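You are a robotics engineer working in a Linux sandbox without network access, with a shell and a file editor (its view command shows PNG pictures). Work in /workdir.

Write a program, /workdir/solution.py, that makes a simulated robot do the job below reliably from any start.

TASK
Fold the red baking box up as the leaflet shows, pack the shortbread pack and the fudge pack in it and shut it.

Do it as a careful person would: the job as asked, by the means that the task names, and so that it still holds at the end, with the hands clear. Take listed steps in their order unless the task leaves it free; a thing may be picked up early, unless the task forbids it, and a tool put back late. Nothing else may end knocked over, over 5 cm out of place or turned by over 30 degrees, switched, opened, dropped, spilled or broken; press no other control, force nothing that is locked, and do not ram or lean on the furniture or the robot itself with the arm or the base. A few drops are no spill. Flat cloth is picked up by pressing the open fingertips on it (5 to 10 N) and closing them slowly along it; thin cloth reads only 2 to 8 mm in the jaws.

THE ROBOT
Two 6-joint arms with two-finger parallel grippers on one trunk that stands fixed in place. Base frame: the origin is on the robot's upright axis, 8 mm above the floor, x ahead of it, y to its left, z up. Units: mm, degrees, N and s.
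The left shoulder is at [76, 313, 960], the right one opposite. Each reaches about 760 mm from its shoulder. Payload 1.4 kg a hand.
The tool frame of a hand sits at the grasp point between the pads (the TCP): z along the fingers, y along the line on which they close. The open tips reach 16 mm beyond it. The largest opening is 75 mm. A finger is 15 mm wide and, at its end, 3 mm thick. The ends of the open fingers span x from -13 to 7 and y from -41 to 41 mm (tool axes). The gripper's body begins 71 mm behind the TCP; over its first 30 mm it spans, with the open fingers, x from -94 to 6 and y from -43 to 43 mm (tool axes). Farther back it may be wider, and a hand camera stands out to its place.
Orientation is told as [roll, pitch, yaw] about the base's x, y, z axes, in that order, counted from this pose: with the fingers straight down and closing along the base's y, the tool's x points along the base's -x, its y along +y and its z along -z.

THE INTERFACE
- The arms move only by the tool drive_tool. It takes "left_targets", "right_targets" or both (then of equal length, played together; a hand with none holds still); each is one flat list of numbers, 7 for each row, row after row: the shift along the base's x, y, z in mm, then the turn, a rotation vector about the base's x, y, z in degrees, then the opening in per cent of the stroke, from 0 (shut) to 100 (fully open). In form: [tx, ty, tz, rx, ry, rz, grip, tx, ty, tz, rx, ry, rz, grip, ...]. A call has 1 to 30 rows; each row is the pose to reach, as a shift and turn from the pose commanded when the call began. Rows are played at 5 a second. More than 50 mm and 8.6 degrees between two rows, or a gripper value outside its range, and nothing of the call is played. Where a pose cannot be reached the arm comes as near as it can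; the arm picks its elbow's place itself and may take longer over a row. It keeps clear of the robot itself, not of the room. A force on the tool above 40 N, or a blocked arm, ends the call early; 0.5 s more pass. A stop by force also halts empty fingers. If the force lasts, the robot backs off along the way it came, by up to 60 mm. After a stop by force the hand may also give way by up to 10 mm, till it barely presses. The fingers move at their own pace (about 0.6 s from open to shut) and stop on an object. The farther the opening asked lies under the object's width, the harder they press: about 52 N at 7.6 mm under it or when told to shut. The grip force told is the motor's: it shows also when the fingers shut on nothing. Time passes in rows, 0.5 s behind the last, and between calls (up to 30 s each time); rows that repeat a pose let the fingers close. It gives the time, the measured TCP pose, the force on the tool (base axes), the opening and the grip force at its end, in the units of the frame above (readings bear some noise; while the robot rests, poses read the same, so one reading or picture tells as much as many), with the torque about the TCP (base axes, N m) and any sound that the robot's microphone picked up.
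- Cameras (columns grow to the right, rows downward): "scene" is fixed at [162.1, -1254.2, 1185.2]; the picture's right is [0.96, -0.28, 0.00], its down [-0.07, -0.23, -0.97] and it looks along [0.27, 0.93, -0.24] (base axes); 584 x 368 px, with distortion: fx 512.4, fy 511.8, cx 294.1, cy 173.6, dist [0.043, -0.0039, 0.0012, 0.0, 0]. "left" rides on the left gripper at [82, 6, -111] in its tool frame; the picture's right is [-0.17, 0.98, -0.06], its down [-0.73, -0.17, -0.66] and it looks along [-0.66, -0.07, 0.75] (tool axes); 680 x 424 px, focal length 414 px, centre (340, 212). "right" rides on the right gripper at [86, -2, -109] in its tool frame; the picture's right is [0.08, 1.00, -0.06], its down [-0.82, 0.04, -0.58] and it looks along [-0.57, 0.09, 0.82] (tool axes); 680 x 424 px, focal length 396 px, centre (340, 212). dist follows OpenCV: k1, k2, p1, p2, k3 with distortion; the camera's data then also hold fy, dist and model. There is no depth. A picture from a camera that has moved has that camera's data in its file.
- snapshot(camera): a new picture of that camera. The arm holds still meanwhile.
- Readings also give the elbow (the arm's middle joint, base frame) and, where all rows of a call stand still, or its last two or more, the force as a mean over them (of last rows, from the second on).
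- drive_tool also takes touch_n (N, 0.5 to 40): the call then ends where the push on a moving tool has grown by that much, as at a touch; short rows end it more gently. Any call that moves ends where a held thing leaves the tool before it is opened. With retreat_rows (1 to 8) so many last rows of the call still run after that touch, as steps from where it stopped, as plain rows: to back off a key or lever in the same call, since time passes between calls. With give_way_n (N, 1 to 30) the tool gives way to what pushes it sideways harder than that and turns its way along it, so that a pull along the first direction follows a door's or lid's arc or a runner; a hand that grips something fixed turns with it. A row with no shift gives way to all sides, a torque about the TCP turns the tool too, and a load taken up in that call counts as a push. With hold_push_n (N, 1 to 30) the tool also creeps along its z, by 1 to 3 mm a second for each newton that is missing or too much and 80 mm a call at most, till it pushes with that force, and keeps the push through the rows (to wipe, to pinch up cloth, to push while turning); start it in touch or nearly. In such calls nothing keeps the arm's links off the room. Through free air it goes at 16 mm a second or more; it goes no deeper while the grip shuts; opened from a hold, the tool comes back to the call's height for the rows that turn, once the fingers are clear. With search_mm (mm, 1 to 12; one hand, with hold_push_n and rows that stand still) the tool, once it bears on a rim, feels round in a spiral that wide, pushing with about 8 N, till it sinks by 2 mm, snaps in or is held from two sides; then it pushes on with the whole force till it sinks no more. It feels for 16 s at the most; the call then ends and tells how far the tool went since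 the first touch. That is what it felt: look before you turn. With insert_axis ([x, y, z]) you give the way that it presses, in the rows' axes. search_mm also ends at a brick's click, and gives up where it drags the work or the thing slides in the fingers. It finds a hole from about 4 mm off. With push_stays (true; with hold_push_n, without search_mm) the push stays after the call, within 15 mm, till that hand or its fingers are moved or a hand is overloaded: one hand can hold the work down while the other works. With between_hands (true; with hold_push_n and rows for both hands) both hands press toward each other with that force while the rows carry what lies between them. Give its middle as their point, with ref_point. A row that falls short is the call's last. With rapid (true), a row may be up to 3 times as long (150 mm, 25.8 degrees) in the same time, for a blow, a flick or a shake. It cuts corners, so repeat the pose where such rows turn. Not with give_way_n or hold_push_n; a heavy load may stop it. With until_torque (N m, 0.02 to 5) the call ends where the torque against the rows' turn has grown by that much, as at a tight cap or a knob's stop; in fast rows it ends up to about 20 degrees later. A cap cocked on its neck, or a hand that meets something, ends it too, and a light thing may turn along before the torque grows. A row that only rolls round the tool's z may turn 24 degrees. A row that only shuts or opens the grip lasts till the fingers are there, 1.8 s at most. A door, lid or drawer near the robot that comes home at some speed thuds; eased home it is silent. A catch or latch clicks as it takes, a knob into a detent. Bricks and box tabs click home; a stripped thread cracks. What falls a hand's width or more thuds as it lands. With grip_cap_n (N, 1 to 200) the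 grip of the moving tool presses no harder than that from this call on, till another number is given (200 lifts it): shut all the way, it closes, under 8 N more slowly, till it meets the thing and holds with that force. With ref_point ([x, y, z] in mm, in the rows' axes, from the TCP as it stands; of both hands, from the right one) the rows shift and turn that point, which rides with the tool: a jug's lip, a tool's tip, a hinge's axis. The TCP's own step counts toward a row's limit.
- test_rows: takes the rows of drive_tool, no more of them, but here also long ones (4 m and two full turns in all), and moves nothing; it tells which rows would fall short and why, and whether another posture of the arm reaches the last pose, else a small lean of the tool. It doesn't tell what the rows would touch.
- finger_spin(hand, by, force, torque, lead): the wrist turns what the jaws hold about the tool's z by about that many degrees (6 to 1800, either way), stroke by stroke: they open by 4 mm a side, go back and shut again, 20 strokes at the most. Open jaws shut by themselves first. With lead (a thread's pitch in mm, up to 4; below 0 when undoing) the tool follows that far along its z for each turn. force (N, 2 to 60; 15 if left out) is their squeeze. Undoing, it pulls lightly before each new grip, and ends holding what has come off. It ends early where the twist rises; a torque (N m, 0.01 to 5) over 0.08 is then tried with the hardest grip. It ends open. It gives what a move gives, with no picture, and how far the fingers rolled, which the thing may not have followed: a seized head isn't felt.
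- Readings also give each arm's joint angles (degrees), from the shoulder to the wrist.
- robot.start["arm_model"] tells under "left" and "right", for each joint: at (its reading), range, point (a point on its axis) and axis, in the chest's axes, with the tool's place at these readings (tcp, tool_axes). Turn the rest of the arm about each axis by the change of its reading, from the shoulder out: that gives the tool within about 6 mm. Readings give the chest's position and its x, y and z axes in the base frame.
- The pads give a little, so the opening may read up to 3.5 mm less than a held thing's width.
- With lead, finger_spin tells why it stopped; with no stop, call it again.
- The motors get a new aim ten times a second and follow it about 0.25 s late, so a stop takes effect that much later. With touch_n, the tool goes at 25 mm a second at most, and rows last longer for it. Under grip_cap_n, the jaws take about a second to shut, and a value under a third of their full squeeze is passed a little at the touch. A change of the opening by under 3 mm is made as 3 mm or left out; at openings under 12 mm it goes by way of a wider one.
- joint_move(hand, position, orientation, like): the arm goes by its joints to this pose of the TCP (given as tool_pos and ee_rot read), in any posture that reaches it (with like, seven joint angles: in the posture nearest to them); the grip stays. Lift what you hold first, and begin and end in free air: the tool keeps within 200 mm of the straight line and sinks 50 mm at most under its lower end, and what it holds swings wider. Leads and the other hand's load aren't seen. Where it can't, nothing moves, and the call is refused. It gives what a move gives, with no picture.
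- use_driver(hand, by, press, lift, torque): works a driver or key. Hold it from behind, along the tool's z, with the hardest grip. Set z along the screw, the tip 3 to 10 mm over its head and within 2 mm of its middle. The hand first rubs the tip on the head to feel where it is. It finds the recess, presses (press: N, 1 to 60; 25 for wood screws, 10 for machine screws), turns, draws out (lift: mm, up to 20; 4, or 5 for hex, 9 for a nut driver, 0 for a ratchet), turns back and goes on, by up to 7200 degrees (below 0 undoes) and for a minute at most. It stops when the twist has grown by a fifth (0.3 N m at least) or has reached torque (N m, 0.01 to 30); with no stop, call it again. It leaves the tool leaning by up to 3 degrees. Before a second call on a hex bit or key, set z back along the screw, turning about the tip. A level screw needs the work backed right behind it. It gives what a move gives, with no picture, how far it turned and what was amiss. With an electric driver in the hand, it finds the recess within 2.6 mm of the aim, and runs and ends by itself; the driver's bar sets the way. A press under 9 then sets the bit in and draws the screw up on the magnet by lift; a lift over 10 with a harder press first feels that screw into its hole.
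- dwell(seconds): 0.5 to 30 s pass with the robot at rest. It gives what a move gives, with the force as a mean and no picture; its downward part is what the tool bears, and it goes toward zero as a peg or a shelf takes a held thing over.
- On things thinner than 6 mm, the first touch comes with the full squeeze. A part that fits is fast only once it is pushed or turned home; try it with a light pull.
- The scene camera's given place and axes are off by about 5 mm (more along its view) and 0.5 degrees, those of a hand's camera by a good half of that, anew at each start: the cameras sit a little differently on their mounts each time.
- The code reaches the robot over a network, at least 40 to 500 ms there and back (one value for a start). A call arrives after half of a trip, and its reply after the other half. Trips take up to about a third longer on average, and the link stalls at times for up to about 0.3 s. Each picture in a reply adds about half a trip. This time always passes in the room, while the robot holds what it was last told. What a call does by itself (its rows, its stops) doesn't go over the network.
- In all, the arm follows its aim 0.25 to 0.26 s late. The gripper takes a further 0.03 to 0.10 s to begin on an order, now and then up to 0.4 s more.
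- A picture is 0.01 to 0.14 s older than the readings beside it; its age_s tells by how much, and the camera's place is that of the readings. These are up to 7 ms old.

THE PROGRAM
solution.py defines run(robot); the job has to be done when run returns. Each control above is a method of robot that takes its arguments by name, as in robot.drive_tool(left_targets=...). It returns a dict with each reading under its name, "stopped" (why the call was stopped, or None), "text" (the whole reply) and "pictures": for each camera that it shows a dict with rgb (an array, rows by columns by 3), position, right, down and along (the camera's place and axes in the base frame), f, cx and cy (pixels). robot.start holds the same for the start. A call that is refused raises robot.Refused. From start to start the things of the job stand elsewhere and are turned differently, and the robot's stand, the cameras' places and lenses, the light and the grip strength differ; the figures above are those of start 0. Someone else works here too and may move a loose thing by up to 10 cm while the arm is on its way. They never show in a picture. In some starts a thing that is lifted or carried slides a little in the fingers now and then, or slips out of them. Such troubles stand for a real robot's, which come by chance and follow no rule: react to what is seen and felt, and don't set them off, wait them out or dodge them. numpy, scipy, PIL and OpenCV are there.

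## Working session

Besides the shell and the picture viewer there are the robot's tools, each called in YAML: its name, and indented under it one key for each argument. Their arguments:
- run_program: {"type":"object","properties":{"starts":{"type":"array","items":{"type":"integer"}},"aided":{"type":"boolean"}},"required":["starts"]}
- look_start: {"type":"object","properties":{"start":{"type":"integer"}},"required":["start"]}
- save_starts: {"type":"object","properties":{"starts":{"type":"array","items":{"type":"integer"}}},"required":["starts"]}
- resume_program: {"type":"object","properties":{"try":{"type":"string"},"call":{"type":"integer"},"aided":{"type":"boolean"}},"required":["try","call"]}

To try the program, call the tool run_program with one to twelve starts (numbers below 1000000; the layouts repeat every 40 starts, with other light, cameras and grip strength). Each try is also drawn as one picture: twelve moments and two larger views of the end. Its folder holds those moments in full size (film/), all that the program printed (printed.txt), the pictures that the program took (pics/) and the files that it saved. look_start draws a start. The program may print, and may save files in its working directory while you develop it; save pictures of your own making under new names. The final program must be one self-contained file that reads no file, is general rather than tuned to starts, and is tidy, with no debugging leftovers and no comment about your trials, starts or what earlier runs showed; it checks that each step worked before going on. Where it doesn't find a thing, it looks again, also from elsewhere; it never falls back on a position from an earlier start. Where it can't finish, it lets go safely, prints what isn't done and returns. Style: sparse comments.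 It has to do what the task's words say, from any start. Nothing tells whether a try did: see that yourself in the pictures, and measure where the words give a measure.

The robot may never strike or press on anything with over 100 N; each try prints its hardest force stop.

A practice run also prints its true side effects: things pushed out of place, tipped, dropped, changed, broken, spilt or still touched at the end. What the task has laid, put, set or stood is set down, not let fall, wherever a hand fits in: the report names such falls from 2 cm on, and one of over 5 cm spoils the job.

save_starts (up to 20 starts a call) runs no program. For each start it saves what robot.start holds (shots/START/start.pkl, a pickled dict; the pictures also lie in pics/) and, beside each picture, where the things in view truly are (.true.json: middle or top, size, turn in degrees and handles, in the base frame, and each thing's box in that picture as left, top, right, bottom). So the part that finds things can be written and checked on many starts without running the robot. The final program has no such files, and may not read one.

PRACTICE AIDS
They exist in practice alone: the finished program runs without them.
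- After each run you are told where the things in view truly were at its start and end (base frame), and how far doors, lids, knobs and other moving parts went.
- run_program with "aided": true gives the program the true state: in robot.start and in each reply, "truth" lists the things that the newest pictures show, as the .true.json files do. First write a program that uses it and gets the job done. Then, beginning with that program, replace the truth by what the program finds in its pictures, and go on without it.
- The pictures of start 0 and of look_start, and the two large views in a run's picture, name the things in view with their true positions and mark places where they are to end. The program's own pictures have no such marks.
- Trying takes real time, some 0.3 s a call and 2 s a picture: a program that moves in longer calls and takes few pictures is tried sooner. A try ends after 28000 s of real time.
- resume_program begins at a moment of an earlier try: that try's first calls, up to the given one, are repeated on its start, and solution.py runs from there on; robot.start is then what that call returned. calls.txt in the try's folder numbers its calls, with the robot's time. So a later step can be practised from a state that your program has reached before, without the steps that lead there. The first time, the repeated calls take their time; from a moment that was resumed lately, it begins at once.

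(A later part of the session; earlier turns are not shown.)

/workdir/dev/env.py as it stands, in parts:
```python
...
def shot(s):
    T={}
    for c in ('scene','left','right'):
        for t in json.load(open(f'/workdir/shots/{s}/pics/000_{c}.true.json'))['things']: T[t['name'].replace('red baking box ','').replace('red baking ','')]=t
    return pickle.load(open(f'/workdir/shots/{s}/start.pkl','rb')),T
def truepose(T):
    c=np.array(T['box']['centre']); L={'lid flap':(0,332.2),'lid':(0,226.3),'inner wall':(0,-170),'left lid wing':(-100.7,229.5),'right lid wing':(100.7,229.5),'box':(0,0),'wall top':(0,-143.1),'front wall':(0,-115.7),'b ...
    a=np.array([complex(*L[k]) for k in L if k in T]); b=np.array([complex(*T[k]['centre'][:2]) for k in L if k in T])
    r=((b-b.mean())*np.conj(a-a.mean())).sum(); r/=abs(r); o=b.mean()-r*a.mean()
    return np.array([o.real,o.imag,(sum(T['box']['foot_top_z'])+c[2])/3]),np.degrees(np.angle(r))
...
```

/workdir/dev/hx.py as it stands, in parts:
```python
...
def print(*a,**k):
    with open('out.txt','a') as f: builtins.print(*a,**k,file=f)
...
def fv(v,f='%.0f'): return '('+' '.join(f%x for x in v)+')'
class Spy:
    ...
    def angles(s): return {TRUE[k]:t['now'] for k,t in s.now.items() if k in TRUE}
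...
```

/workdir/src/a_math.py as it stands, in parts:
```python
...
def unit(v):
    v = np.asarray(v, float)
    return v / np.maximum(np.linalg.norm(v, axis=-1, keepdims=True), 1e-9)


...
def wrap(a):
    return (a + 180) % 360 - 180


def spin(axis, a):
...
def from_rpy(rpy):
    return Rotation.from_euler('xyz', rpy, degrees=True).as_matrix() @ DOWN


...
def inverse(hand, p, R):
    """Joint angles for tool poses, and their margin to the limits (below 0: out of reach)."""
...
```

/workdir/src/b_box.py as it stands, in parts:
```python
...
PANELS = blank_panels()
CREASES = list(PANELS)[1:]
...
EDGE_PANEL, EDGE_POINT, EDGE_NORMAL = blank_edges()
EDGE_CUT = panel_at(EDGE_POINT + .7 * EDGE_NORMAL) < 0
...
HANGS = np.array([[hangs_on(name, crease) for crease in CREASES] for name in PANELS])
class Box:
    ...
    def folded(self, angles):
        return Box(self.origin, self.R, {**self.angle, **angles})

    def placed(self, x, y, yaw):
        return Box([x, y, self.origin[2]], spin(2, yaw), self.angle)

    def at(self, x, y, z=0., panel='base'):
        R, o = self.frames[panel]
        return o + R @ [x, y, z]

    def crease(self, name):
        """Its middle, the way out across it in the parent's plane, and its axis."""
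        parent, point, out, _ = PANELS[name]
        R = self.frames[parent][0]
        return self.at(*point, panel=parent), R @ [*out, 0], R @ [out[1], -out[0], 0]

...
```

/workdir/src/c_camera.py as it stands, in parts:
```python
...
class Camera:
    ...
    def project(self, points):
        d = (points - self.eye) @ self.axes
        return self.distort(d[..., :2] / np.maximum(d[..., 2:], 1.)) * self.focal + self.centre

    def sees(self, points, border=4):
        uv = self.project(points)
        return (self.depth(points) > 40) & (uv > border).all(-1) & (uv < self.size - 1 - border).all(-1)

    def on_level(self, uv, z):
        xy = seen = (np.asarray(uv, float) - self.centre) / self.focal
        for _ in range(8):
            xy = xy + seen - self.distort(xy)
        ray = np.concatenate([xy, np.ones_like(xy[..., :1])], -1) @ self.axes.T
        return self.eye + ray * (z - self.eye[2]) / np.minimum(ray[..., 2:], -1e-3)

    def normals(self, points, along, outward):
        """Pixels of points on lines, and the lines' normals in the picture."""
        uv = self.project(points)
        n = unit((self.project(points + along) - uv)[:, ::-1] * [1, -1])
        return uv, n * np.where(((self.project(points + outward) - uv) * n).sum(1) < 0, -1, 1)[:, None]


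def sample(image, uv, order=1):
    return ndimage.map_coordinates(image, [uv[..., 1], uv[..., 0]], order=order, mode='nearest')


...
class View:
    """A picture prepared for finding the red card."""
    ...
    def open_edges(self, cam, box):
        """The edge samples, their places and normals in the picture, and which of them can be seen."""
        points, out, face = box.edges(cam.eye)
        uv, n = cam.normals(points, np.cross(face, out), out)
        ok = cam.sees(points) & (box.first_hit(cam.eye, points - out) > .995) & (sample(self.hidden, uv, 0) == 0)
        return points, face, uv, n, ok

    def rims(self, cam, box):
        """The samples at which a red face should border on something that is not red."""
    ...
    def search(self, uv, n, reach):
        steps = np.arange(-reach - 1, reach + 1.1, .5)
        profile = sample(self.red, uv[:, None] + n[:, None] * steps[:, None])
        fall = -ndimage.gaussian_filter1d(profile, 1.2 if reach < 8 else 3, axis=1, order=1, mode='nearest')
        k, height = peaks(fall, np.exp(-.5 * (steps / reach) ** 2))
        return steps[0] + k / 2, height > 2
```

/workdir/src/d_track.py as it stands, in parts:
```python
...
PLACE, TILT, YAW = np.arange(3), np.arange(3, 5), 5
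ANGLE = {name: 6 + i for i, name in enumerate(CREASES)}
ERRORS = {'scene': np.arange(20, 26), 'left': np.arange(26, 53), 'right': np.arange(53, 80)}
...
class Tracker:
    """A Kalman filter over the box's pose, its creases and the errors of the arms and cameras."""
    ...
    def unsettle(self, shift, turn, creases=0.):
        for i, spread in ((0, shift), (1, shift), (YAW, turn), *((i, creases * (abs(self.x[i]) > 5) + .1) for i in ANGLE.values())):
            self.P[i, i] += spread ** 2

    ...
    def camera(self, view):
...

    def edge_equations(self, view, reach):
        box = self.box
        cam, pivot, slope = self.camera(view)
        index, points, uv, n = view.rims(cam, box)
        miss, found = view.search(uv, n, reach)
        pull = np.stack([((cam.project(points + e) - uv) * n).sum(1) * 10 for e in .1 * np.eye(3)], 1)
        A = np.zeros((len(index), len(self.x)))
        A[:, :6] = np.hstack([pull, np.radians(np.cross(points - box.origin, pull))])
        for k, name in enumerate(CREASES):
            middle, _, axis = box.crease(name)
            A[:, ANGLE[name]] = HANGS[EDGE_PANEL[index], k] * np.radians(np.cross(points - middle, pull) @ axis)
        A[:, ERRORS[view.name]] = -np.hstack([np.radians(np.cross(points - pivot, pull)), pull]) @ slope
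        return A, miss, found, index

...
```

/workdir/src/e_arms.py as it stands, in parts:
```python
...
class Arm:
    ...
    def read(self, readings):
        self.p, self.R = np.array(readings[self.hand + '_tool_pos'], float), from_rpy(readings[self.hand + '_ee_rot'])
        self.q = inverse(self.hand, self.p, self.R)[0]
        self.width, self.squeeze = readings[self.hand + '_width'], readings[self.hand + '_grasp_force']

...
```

View /workdir/dev/a.png

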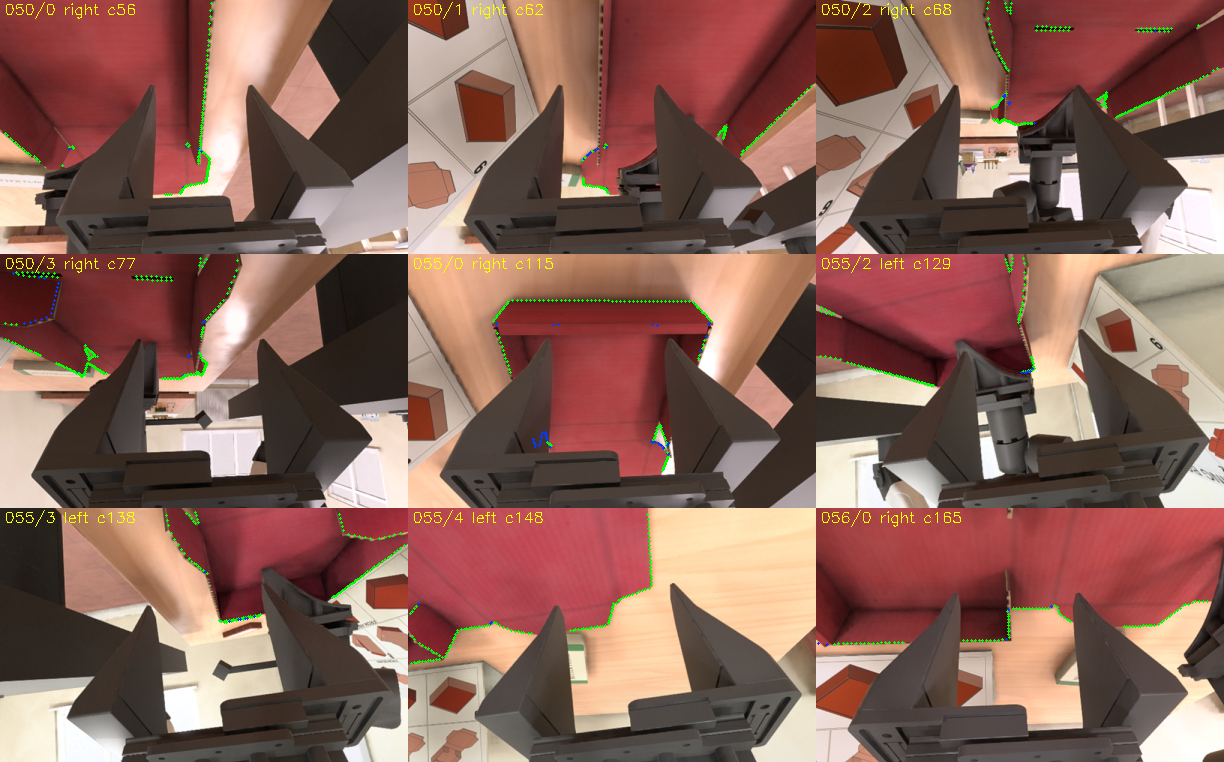

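```bash
cd /workdir; python3 - <<'E'
s=open('src/c_camera.py').read()
s=s.replace('''def sample(image, uv, order=1):''','''    def top_view(self, image, grid):
        """The image's values at a grid of points, and where it shows them at a useful angle."""
        uv = self.project(grid).astype(np.float32)
        return cv2.remap(image, uv, None, cv2.INTER_LINEAR), self.sees(grid) & (unit(self.eye - grid)[..., 2] > .2)


def level_grid(middle, half, step):
    x, y = (np.arange(-round(h / step), round(h / step) + 1) * step for h in np.broadcast_to(half, 2))
    return np.stack(np.broadcast_arrays(x[:, None], y, 0.), -1) + middle


def correlate(image, template):
    return cv2.matchTemplate(np.float32(image), np.float32(template), cv2.TM_CCORR)


def sample(image, uv, order=1):''').replace('''[:, None]


    def top_view''','''[:, None]

    def top_view''')
i=s.index("    def on_level"); j=s.index("    def normals")
s=s[:i]+s[j:]
open('src/c_camera.py','w').write(s)

s=open('src/b_box.py').read()
s+='''
    def shadow(self, eye, half, step):
        """What the box covers of its level as seen from eye, on a grid about its origin."""
        n = round(half / step)
        cover = np.zeros((2 * n + 1, 2 * n + 1), np.uint8)
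        for (R, o), panel in zip(self.frames.values(), PANELS.values()):
            rays = np.array(panel[3]) @ R[:, :2].T + o - eye
            spots = eye - self.origin + rays * (self.origin[2] - eye[2]) / np.minimum(rays[:, 2:], -20)
            cv2.fillPoly(cover, [np.round((spots[:, 1::-1] / step + n) * 8).astype(np.int32)], 1, shift=3)
        return cover
'''
open('src/b_box.py','w').write(s)

s=open('src/d_track.py').read()
i=s.index("    def edge_equations")
s=s[:i]+'''    def edge_equations(self, view, reach, guess=None):
        """How the edges in the view move with the state, and how far off they are found, or lie on a guessed box."""
        box = self.box
        cam, pivot, slope = self.camera(view)
        index, points, uv, n = view.rims(cam, guess or box)
        pull = np.stack([((cam.project(points + e) - uv) * n).sum(1) * 10 for e in .1 * np.eye(3)], 1)
        A = np.zeros((len(index), len(self.x)))
        A[:, :6] = np.hstack([pull, np.radians(np.cross(points - (guess or box).origin, pull))])
        A[:, ERRORS[view.name]] = -np.hstack([np.radians(np.cross(points - pivot, pull)), pull]) @ slope
        if guess:
            return A, A[:, :6] @ [*(guess.origin - box.origin), 0, 0, wrap(guess.yaw - box.yaw)], np.ones(len(index), bool)
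        for k, name in enumerate(CREASES):
            middle, _, axis = box.crease(name)
            A[:, ANGLE[name]] = HANGS[EDGE_PANEL[index], k] * np.radians(np.cross(points - middle, pull) @ axis)
        return (A, *view.search(uv, n, reach))

    def fit(self, view, guess=None):
        """Fits the box's edges to a picture; gives how many were found, how many were expected, and the surprise."""
        prior, trust = self.x.copy(), np.linalg.inv(self.P)
        for reach in (20, 28, 20) * bool(guess) + (14, 10, 7, 5, 4, 3, 3):
            A, miss, found = self.edge_equations(view, reach / (2 if view.name == 'scene' and reach > 6 else 1), guess)
            scale = max(.6, reach / 5)
            weight = found / (1 + (not guess) * (miss / scale) ** 2) / (2.5 * scale) ** 2
            information = trust + A.T @ (A * weight[:, None])
            self.x, guess = self.x + np.linalg.solve(information, A.T @ (weight * miss) + trust @ (prior - self.x)), None
        self.P = np.linalg.inv(information)
        return (found & (abs(miss) < 1.5)).sum(), len(miss), (self.x - prior) @ trust @ (self.x - prior)

    def match(self, views, reach, turns, inertia=0.):
        """The box at the place within reach, and the turn, at which it covers the most red and the least else."""
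        box, step, half = self.box, 4., 420
        shifts = level_grid(0, reach, step)
        score = -inertia * np.hypot(np.linalg.norm(shifts, axis=2), 3 * turns[:, None, None])
        for view in views:
            cam = self.camera(view)[0]
            red = np.prod(cam.top_view(view.card, level_grid(box.origin, half + reach, step)), 0)
            score += [correlate(red, box.placed(*box.origin[:2], box.yaw + turn).shadow(cam.eye, half, step)) for turn in turns]
        k, i, j = np.unravel_index(score.argmax(), score.shape)
        return box.placed(*(box.origin + shifts[i, j])[:2], box.yaw + turns[k])

    def follow(self, view):
        """Takes in a picture, in which the box may have moved; gives the count of its edges found, 0 if it does not fit."""
        x, P = self.x, self.P
        guess = self.match([view], 128, np.arange(-24, 25, 3), .5)
        best = (0, 0, x, P)
        for start, slack in ((None, 0), (guess, 0), (guess, 1)):
            self.x, self.P = x.copy(), P.copy()
            self.unsettle(40 * slack, 8 * slack)
            found, expected, surprise = self.fit(view, start)
            merit = found - .3 * (expected - found) - surprise / 2 - 15 * slack
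            if found > max(20, .5 * expected) and merit > best[0]:
                best = (merit, found, self.x, self.P)
        _, found, self.x, self.P = best
        return found

    def gauge(self, view, name, angles):
        """The one of these angles of a crease at which its panels fit the picture best."""
        box, cam = self.box, self.camera(view)[0]
        own = HANGS[EDGE_PANEL, CREASES.index(name)] & EDGE_CUT
        red = np.prod(cam.top_view(view.card, level_grid(box.origin, 420, 3.)), 0)
        scores = []
        for angle in angles:
            trial = box.folded({name: angle})
            _, _, uv, n, ok = view.open_edges(cam, trial)
            scores.append(view.steps(uv[ok & own], n[ok & own]).sum() + (red * trial.shadow(cam.eye, 420, 3.)).sum() / 25)
        return angles[np.argmax(scores)]
'''
open('src/d_track.py','w').write(s)

s=open('src/c_camera.py').read()
s+='''
    def steps(self, uv, n):
        """From -0.5 where the picture is even across these lines to 0.5 where it has a clear step."""
        across = uv[:, None] + n[:, None] * np.arange(-2., 2.1)[:, None]
        profiles = np.stack([sample(self.light[..., c], across) for c in (0, 1)])
        return np.tanh(abs(profiles[..., 2:] - profiles[..., :-2]).max((0, 2)) / .1) - .5
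'''
open('src/c_camera.py','w').write(s)
E
cat > src/g_things.py <<'E'


# ---------------------------------------------------------------- finding the blank, the table's edge and the packs

PACKS = ('shortbread', 'fudge')
PACK_HALF = np.array([67.5, 26, 10])


def find_blank(tracker, views):
    """Sets the tracker on the flat blank; False if the views do not show it."""
    tracker.x[PLACE] = 440, 0, 742
    rough = tracker.match(views, 360, np.arange(0, 360, 5))
    x, P, best = tracker.x, tracker.P, (150, tracker.x, tracker.P)
    for place, yaw in ((rough.origin, rough.yaw), (rough.at(0, 150), rough.yaw + 180)):
        tracker.x, tracker.P = x.copy(), P.copy()
        tracker.x[PLACE], tracker.x[YAW] = place, yaw
        found = sum(tracker.follow(view) for view in views)
        if found > best[0]:
            best = (found, tracker.x, tracker.P)
    _, tracker.x, tracker.P = best
    return tracker.x is not x


def pack_pattern(kind, yaw, step):
    """The redness of a pack's top and of the table round it, and where this pattern counts."""
    along, across, _ = np.moveaxis(abs(level_grid(0, 84, step) @ spin(2, yaw)), -1, 0)

    def within(length, width):
        return np.clip(np.minimum(length - along, width - across) / step + .5, 0, 1)
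    top = within(*PACK_HALF[:2])
    pattern = .6 * top - .75 * within(55.5, 16.5) if kind == 'shortbread' else -.8 * top + .65 * within(52.5, 26)
    return pattern, within(*PACK_HALF[:2] + 6)


def match_pack(kind, view, cam, middle, reach, step, yaws):
    """The best fit of a pack's top within reach of middle, on its level: likeness, place and yaw."""
    grid = level_grid(middle, np.add(reach, 84), step)
    tone, shown = cam.top_view(view.tone, grid)
    shown = shown & (cam.top_view(view.dark, grid)[0] == 0)
    tone, best, n = tone * shown, (0., middle, 0.), round(84 / step)
    for yaw in yaws:
        pattern, mask = pack_pattern(kind, yaw, step)
        count = np.maximum(correlate(shown, mask), 1)
        t, tt, p, pp, tp = (correlate(a, b * mask) / count for a, b in ((tone, 1), (tone ** 2, 1), (shown, pattern), (shown, pattern ** 2), (tone, pattern)))
        own = np.average((pattern - np.average(pattern, weights=mask)) ** 2, weights=mask)
        likeness = (tp - t * p) / np.sqrt((abs(tt - t * t) + .004) * np.maximum(pp - p * p, own)) * np.minimum(1, 1.6 * count / mask.sum())
        i, j = np.unravel_index(likeness.argmax(), likeness.shape)
        if likeness[i, j] > best[0]:
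            best = (likeness[i, j], grid[i + n, j + n], yaw)
    return best


def find_pack(kind, view, cam, middle, reach):
    _, place, yaw = match_pack(kind, view, cam, middle, reach, 4., np.arange(0, 180, 7.5))
    return match_pack(kind, view, cam, place, 7, 1., yaw + np.arange(-6, 6.1))
E
cat > dev/t.py <<'E'
exec(open('/workdir/dev/env.py').read())
import time
from multiprocessing import Pool
cv2.setNumThreads(1)
def one(s):
    st,T=shot(s); o,yaw=truepose(T); t=Tracker(); V=[]; t0=time.time()
    for c in ('scene','left','right'):
        q=inverse(c,np.array(st[c+'_tool_pos']),from_rpy(st[c+'_ee_rot']))[0] if c!='scene' else None
        V.append(View(c,Camera(st['pictures'][c]),q))
    ok=find_blank(t,V); out='%d %d %s %.0f %.0fs'%(s,ok,fv(t.box.origin-o),wrap(t.box.yaw-yaw),time.time()-t0)
    for k in PACKS:
        out+=' |'
        for v in V:
            l,p,y=find_pack(k,v,t.camera(v)[0],np.array([480,0,t.x[2]+18.5]),(320,800)); d=np.linalg.norm((p-T[k+' pack']['centre'])[:2])
            out+=' %s%.0f'%('' if d<70 else 'x',l*100)
    return out
R=Pool(2).map(one,range(40))
for a,b in zip(R[::2],R[1::2]): print(a.ljust(62),b)
E
export OMP_NUM_THREADS=1 OPENBLAS_NUM_THREADS=1; time python3 dev/t.py
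```

```text
0 1 (-9 1 -2) 1 2s | x49 92 x48 | 68 x56 x52                   1 1 (16 -0 -3) 0 1s | x44 x51 82 | 59 65 x47
2 1 (8 5 -1) 0 1s | 77 87 x40 | 43 x53 81                      3 1 (0 3 -1) 0 1s | 80 91 x33 | 46 x48 81
4 1 (-2 -5 2) 0 1s | x42 92 x46 | 73 x51 x50                   5 1 (-5 -3 2) -0 2s | 41 x45 88 | 67 x51 x50
6 1 (-5 -4 -0) 0 1s | 86 x31 89 | 58 x65 x50                   7 1 (-0 -5 1) 0 1s | 84 x43 62 | x44 84 x58
8 1 (3 3 -1) -0 1s | 63 87 x41 | x43 56 76                     9 1 (-3 -3 -1) 0 1s | 66 91 x39 | 80 x50 84
10 1 (-4 2 3) -0 1s | 69 86 x50 | x52 x54 x49                  11 1 (-3 -4 2) 0 1s | 87 x34 73 | 48 x46 74
12 1 (0 5 6) 0 1s | 68 x36 88 | 80 x52 x49                     13 1 (-5 -6 -0) 0 1s | 42 92 x45 | 79 x48 x56
14 1 (-4 -4 -1) -0 1s | x38 76 x39 | x42 x44 84                15 1 (-1 -5 -0) -0 1s | x45 83 x32 | 68 x53 79
16 1 (1 -0 0) -0 1s | 78 x41 64 | x47 88 x49                   17 1 (-7 -2 4) -0 1s | x34 x46 83 | x47 84 x52
18 1 (-10 9 4) -0 1s | 39 x35 87 | 85 87 x52                   19 1 (6 -3 1) -0 1s | 88 x35 68 | 65 87 70
20 1 (-4 2 -1) 0 2s | 82 x45 72 | x42 x63 72                   21 1 (-7 3 2) -0 2s | 69 90 x38 | x41 x51 90
22 1 (3 -1 1) -0 2s | 81 x36 76 | x38 x77 x48                  23 1 (3 -4 2) -0 1s | 86 x35 x40 | x44 69 x52
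24 1 (-4 -0 4) -0 1s | 82 x34 55 | 83 86 x51                   25 1 (1 -6 -2) -0 2s | x46 86 x36 | 74 x54 88
26 1 (-0 -5 3) -0 2s | 38 90 x39 | 85 x52 71                   27 1 (-0 -1 -1) -0 2s | 47 x34 78 | 87 x52 x49
28 1 (2 -4 1) -0 1s | 86 91 x44 | x45 x51 x52                  29 1 (-6 2 1) 0 1s | x37 x53 x34 | 63 x50 81
30 1 (-0 1 0) -0 1s | 83 87 x50 | 81 x52 78                    31 1 (-0 -0 3) 0 1s | 76 45 88 | 62 x48 x51
32 1 (-1 -4 -0) -0 1s | 86 84 x47 | x41 x56 65                 33 1 (-10 3 2) -0 1s | x39 x31 90 | 69 73 x50
34 1 (-2 3 -2) -0 1s | 75 84 x46 | x45 x54 x63                 35 1 (3 2 2) 0 1s | 62 85 60 | x45 x46 x51
36 1 (4 -6 -1) -0 1s | 84 x51 x50 | 84 91 x56                  37 1 (-3 -1 4) 0 1s | x49 x43 x39 | 80 x55 81
38 1 (-6 0 0) 0 1s | 87 x48 90 | x59 x78 x51                   39 1 (6 -4 -4) 0 1s | x41 x38 x48 | 87 89 x53
real	0m49.421s
user	1m37.041s
sys	0m0.471s
```

```bash
cd /workdir && ls && wc -l src/* dev/*.py && cat src/a_math.py src/b_box.py
```

```text
dev
pics
runs
shots
solution.py
src
start0
   100 src/a_math.py
   135 src/b_box.py
   139 src/c_camera.py
   153 src/d_track.py
   169 src/e_arms.py
    30 src/f_room.py
    55 src/g_things.py
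    35 dev/ba.py
    31 dev/cal.py
    17 dev/cal2.py
    28 dev/cal3.py
    62 dev/dry.py
    32 dev/e1.py
    38 dev/e2.py
    19 dev/e3.py
    26 dev/e4.py
    15 dev/e5.py
    30 dev/e6.py
    56 dev/e7.py
    15 dev/e8.py
    17 dev/e9.py
    28 dev/env.py
    98 dev/ex.py
    62 dev/fit0.py
    74 dev/hx.py
    20 dev/kin.py
    24 dev/kp.py
   101 dev/lib.py
     9 dev/mont.py
    47 dev/pr.py
    22 dev/reach.py
    24 dev/summ.py
    18 dev/t.py
    48 dev/tipfit.py
    23 dev/vis.py
     6 dev/x1.py
    23 dev/x2.py
    13 dev/x3.py
   173 dev/xp.py
  2015 total
import cv2
import numpy as np
from scipy import ndimage
from scipy.optimize import least_squares
from scipy.spatial.transform import Rotation

HANDS = ('left', 'right')
SIDE = {'left': 1, 'right': -1}
OTHER = {'left': 'right', 'right': 'left'}
X, Y, Z = np.eye(3)
DOWN = np.diag([-1., 1., -1.])


# ---------------------------------------------------------------- geometry

def unit(v):
    v = np.asarray(v, float)
    return v / np.maximum(np.linalg.norm(v, axis=-1, keepdims=True), 1e-9)


def rot(v):
    return Rotation.from_rotvec(np.asarray(v, float), degrees=True).as_matrix()


def rotvec(R):
    return Rotation.from_matrix(R).as_rotvec(degrees=True)


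def sin(a):
    return np.sin(np.radians(a))


def cos(a):
    return np.cos(np.radians(a))


def atan2(y, x):
    return np.degrees(np.arctan2(y, x))


def wrap(a):
    return (a + 180) % 360 - 180


def spin(axis, a):
    i, j = (axis + 1) % 3, (axis + 2) % 3
    R = np.eye(3)
    R[i, i] = R[j, j] = cos(a)
    R[j, i] = sin(a)
    R[i, j] = -R[j, i]
    return R


def from_rpy(rpy):
    return Rotation.from_euler('xyz', rpy, degrees=True).as_matrix() @ DOWN


def to_rpy(R):
    return Rotation.from_matrix(R @ DOWN).as_euler('xyz', degrees=True)


# ---------------------------------------------------------------- arm kinematics

LOW = np.array([-148., -88, 16, -88, 2, -118])
HIGH = np.array([148., 118, 175, 88, 178, 118])


def shoulder(hand):
    return np.array([60., 300 * SIDE[hand], 960])


def forward(hand, q):
    """Tool position and axes, then the axis and a point of every joint."""
    s = SIDE[hand]
    p, R, axes, points = shoulder(hand), np.eye(3), [], []
    for link, axis, angle in (((0, 0, 0), 2, -s * q[0]), ((20, 0, 0), 1, q[1]), ((0, 0, 264), 1, q[2] - 90),
                              ((245, 0, 60), 1, q[3] - 90), ((0, 0, -74), 0, s * (q[4] - 90)), ((0, 0, 0), 2, s * q[5])):
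        p = p + R @ link
        axes.append(R[:, axis])
        points.append(p)
        R = R @ spin(axis, angle)
    R = R @ DOWN
    return p + R @ [44, 0, 166.3], R, np.array(axes) * [[-s], [1], [1], [1], [s], [s]], np.array(points)


def inverse(hand, p, R):
    """Joint angles for tool poses, and their margin to the limits (below 0: out of reach)."""
    s = SIDE[hand]
    t, x = R[..., 2], R[..., 0]
    w = p - 166.3 * t - 44 * x - shoulder(hand)
    az = atan2(w[..., 1], w[..., 0])
    (tu, tn), (xu, xn) = ((v[..., 0] * cos(az) + v[..., 1] * sin(az), v[..., 1] * cos(az) - v[..., 0] * sin(az)) for v in (t, x))
    pitch, lean = atan2(tu, t[..., 2]) % 360, atan2(tn, np.hypot(tu, t[..., 2]))
    r, z = np.hypot(w[..., 0], w[..., 1]) - 74 * sin(pitch) - 20, w[..., 2] - 74 * cos(pitch)
    span = np.hypot(r, z)
    bend = np.degrees(np.arccos(np.clip((span ** 2 - 264 ** 2 - 252.24 ** 2) / (2 * 264 * 252.24), -1, 1)))
    q2, q3 = atan2(r, z) - atan2(252.24 * sin(bend), 264 + 252.24 * cos(bend)), bend + 13.76
    roll = atan2((xu * sin(pitch) + x[..., 2] * cos(pitch)) * sin(lean) - xn * cos(lean), xu * cos(pitch) - x[..., 2] * sin(pitch))
    q = np.stack([-s * az, q2, q3, pitch - q2 - q3, 90 + s * lean, s * roll], -1)
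    return q, np.minimum(np.minimum(q - LOW, HIGH - q).min(-1), (516.2 - span) / 2)


# ---------------------------------------------------------------- the box

def both_halves(half):
    return half + [(-x, y) for x, y in half[::-1]]


def blank_panels():
    """name: parent, a point of the crease, the way out across it, outline. The lid lies toward +y."""
    panels = {
        'base': (None, None, None, both_halves([(86.5, -91.6), (86.5, 91.6)])),
        'front': ('base', (0, -91.6), (0, -1), both_halves([(87.8, -139.6), (87.8, -91.6)])),
        'rim': ('front', (0, -139.6), (0, -1), both_halves([(84, -146.5), (84, -139.6)])),
        'inner': ('rim', (0, -146.5), (0, -1), both_halves([(30, -190.8), (32, -193.8), (65, -193.8), (67, -190.8), (80.9, -190.8), (83.6, -146.5)])),
        'back': ('base', (0, 91.6), (0, 1), both_halves([(86.4, 91.6), (86.4, 139.7)])),
        'lid': ('back', (0, 139.7), (0, 1), both_halves([(82, 139.7), (82, 312.5)])),
        'flap': ('lid', (0, 312.5), (0, 1), both_halves([(77.3, 312.5), (65.4, 352.2)]))}
    for s, side in ((-1, 'left'), (1, 'right')):
        for name, parent, point, out, outline in (
                ('side', 'base', (86.5, 0), (1, 0), [(86.5, -88.1), (134.2, -88.1), (134.2, 88.1), (86.5, 88.1)]),
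                ('front ear', side + ' side', (111, -88.1), (0, -1), [(89.3, -146.6), (122.3, -146.6), (132.3, -126.8), (132.3, -88.1), (89.3, -88.1)]),
                ('back ear', side + ' side', (111, 88.1), (0, 1), [(89.3, 88.1), (132.3, 88.1), (132.3, 124.2), (122.2, 144.2), (89.3, 144.2)]),
                ('wing', 'lid', (82, 240), (1, 0), [(82, 146), (93, 149.4), (104.4, 160.3), (113.5, 174.3), (121.7, 190.5), (121.7, 290.5), (82, 306.1)])):
            panels[f'{side} {name}'] = (parent, (s * point[0], point[1]), (s * out[0], out[1]), [(s * x, y) for x, y in outline[::s]])
    return panels


PANELS = blank_panels()
CREASES = list(PANELS)[1:]
SLOTS = [[(s * x, y) for x, y in [(31, -86), (31, -81.4), (66.5, -81.4), (66.5, -86)][::s]] for s in (-1, 1)]
HALF_CARD = 1.5


def label_blank():
    labels = np.full((2400, 1200), -1, np.int8)
    for value, outline in [(i, panel[3]) for i, panel in enumerate(PANELS.values())] + [(-1, slot) for slot in SLOTS]:
        cv2.fillPoly(labels, [np.round((np.array(outline) + [150, 220]) * 4).astype(np.int32)], value)
    return labels


LABELS = label_blank()


def panel_at(flat):
    return LABELS[np.clip((flat[..., 1] + 220) * 4 + .5, 0, 2399).astype(int), np.clip((flat[..., 0] + 150) * 4 + .5, 0, 1199).astype(int)]


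def edge_samples(outline, step=4.):
    points, normals = [], []
    corners = np.c_[outline, np.zeros(len(outline))]
    for a, b in zip(corners, np.roll(corners, -1, 0)):
        length = np.linalg.norm(b - a)
        if length > 8:
            for s in np.linspace(3, length - 3, int(length / step)):
                points.append(a + (b - a) * s / length)
                normals.append(np.cross(b - a, Z) / length)
    return np.reshape(points, (-1, 3)), np.reshape(normals, (-1, 3))


def blank_edges():
    parts = [(i, *edge_samples(panel[3])) for i, panel in enumerate(PANELS.values())] + [(0, *edge_samples(slot)) for slot in SLOTS]
    return np.concatenate([[i] * len(p) for i, p, _ in parts]), np.vstack([p for _, p, _ in parts]), np.vstack([n for _, _, n in parts])


EDGE_PANEL, EDGE_POINT, EDGE_NORMAL = blank_edges()
EDGE_CUT = panel_at(EDGE_POINT + .7 * EDGE_NORMAL) < 0


def hangs_on(name, crease):
    return name is not None and (name == crease or hangs_on(PANELS[name][0], crease))


HANGS = np.array([[hangs_on(name, crease) for crease in CREASES] for name in PANELS])


class Box:
    """The box at a pose (origin in the middle of the base's card) with given crease angles."""

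    def __init__(self, origin, R, angles):
        self.origin, self.R, self.angle = np.array(origin, float), R, dict(angles)
        self.frames = {'base': (R, self.origin)}
        for name in CREASES:
            parent, point, out, _ = PANELS[name]
            point = np.array([*point, 0.])
            fold = spin(1, -out[0] * self.angle[name]) if out[0] else spin(0, out[1] * self.angle[name])
            Rp, op = self.frames[parent]
            self.frames[name] = (Rp @ fold, op + Rp @ (point - fold @ point))

    @property
    def yaw(self):
        return atan2(self.R[1, 0], self.R[0, 0])

    def folded(self, angles):
        return Box(self.origin, self.R, {**self.angle, **angles})

    def placed(self, x, y, yaw):
        return Box([x, y, self.origin[2]], spin(2, yaw), self.angle)

    def at(self, x, y, z=0., panel='base'):
        R, o = self.frames[panel]
        return o + R @ [x, y, z]

    def crease(self, name):
        """Its middle, the way out across it in the parent's plane, and its axis."""
        parent, point, out, _ = PANELS[name]
        R = self.frames[parent][0]
        return self.at(*point, panel=parent), R @ [*out, 0], R @ [out[1], -out[0], 0]

    def first_hit(self, eye, points):
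        """How far along each ray from eye to points (1: at the point) the first card face lies."""
        nearest = np.full(len(points), np.inf)
        for i, (R, o) in enumerate(self.frames.values()):
            e, d = (eye - o) @ R, (points - eye) @ R
            t = (np.sign(e[2]) * HALF_CARD - e[2]) / np.where(abs(d[:, 2]) < 1e-6, 1e-6, d[:, 2])
            hit = (t > 0) & (panel_at(e + d * t[:, None]) == i)
            nearest = np.where(hit, np.minimum(nearest, t), nearest)
        return nearest

    def edges(self, eye):
        """Samples along the rims of the faces turned to the eye: points, outward normals, face normals."""
        R, o = (np.array(v)[EDGE_PANEL] for v in zip(*self.frames.values()))
        points = np.einsum('nij,nj->ni', R, EDGE_POINT) + o
        face = R[:, :, 2] * np.sign(((eye - points) * R[:, :, 2]).sum(1))[:, None]
        return points + HALF_CARD * face, np.einsum('nij,nj->ni', R, EDGE_NORMAL), face

    def shadow(self, eye, half, step):
        """What the box covers of its level as seen from eye, on a grid about its origin."""
        n = round(half / step)
        cover = np.zeros((2 * n + 1, 2 * n + 1), np.uint8)
        for (R, o), panel in zip(self.frames.values(), PANELS.values()):
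            rays = np.array(panel[3]) @ R[:, :2].T + o - eye
            spots = eye - self.origin + rays * (self.origin[2] - eye[2]) / np.minimum(rays[:, 2:], -20)
            cv2.fillPoly(cover, [np.round((spots[:, 1::-1] / step + n) * 8).astype(np.int32)], 1, shift=3)
        return cover
```

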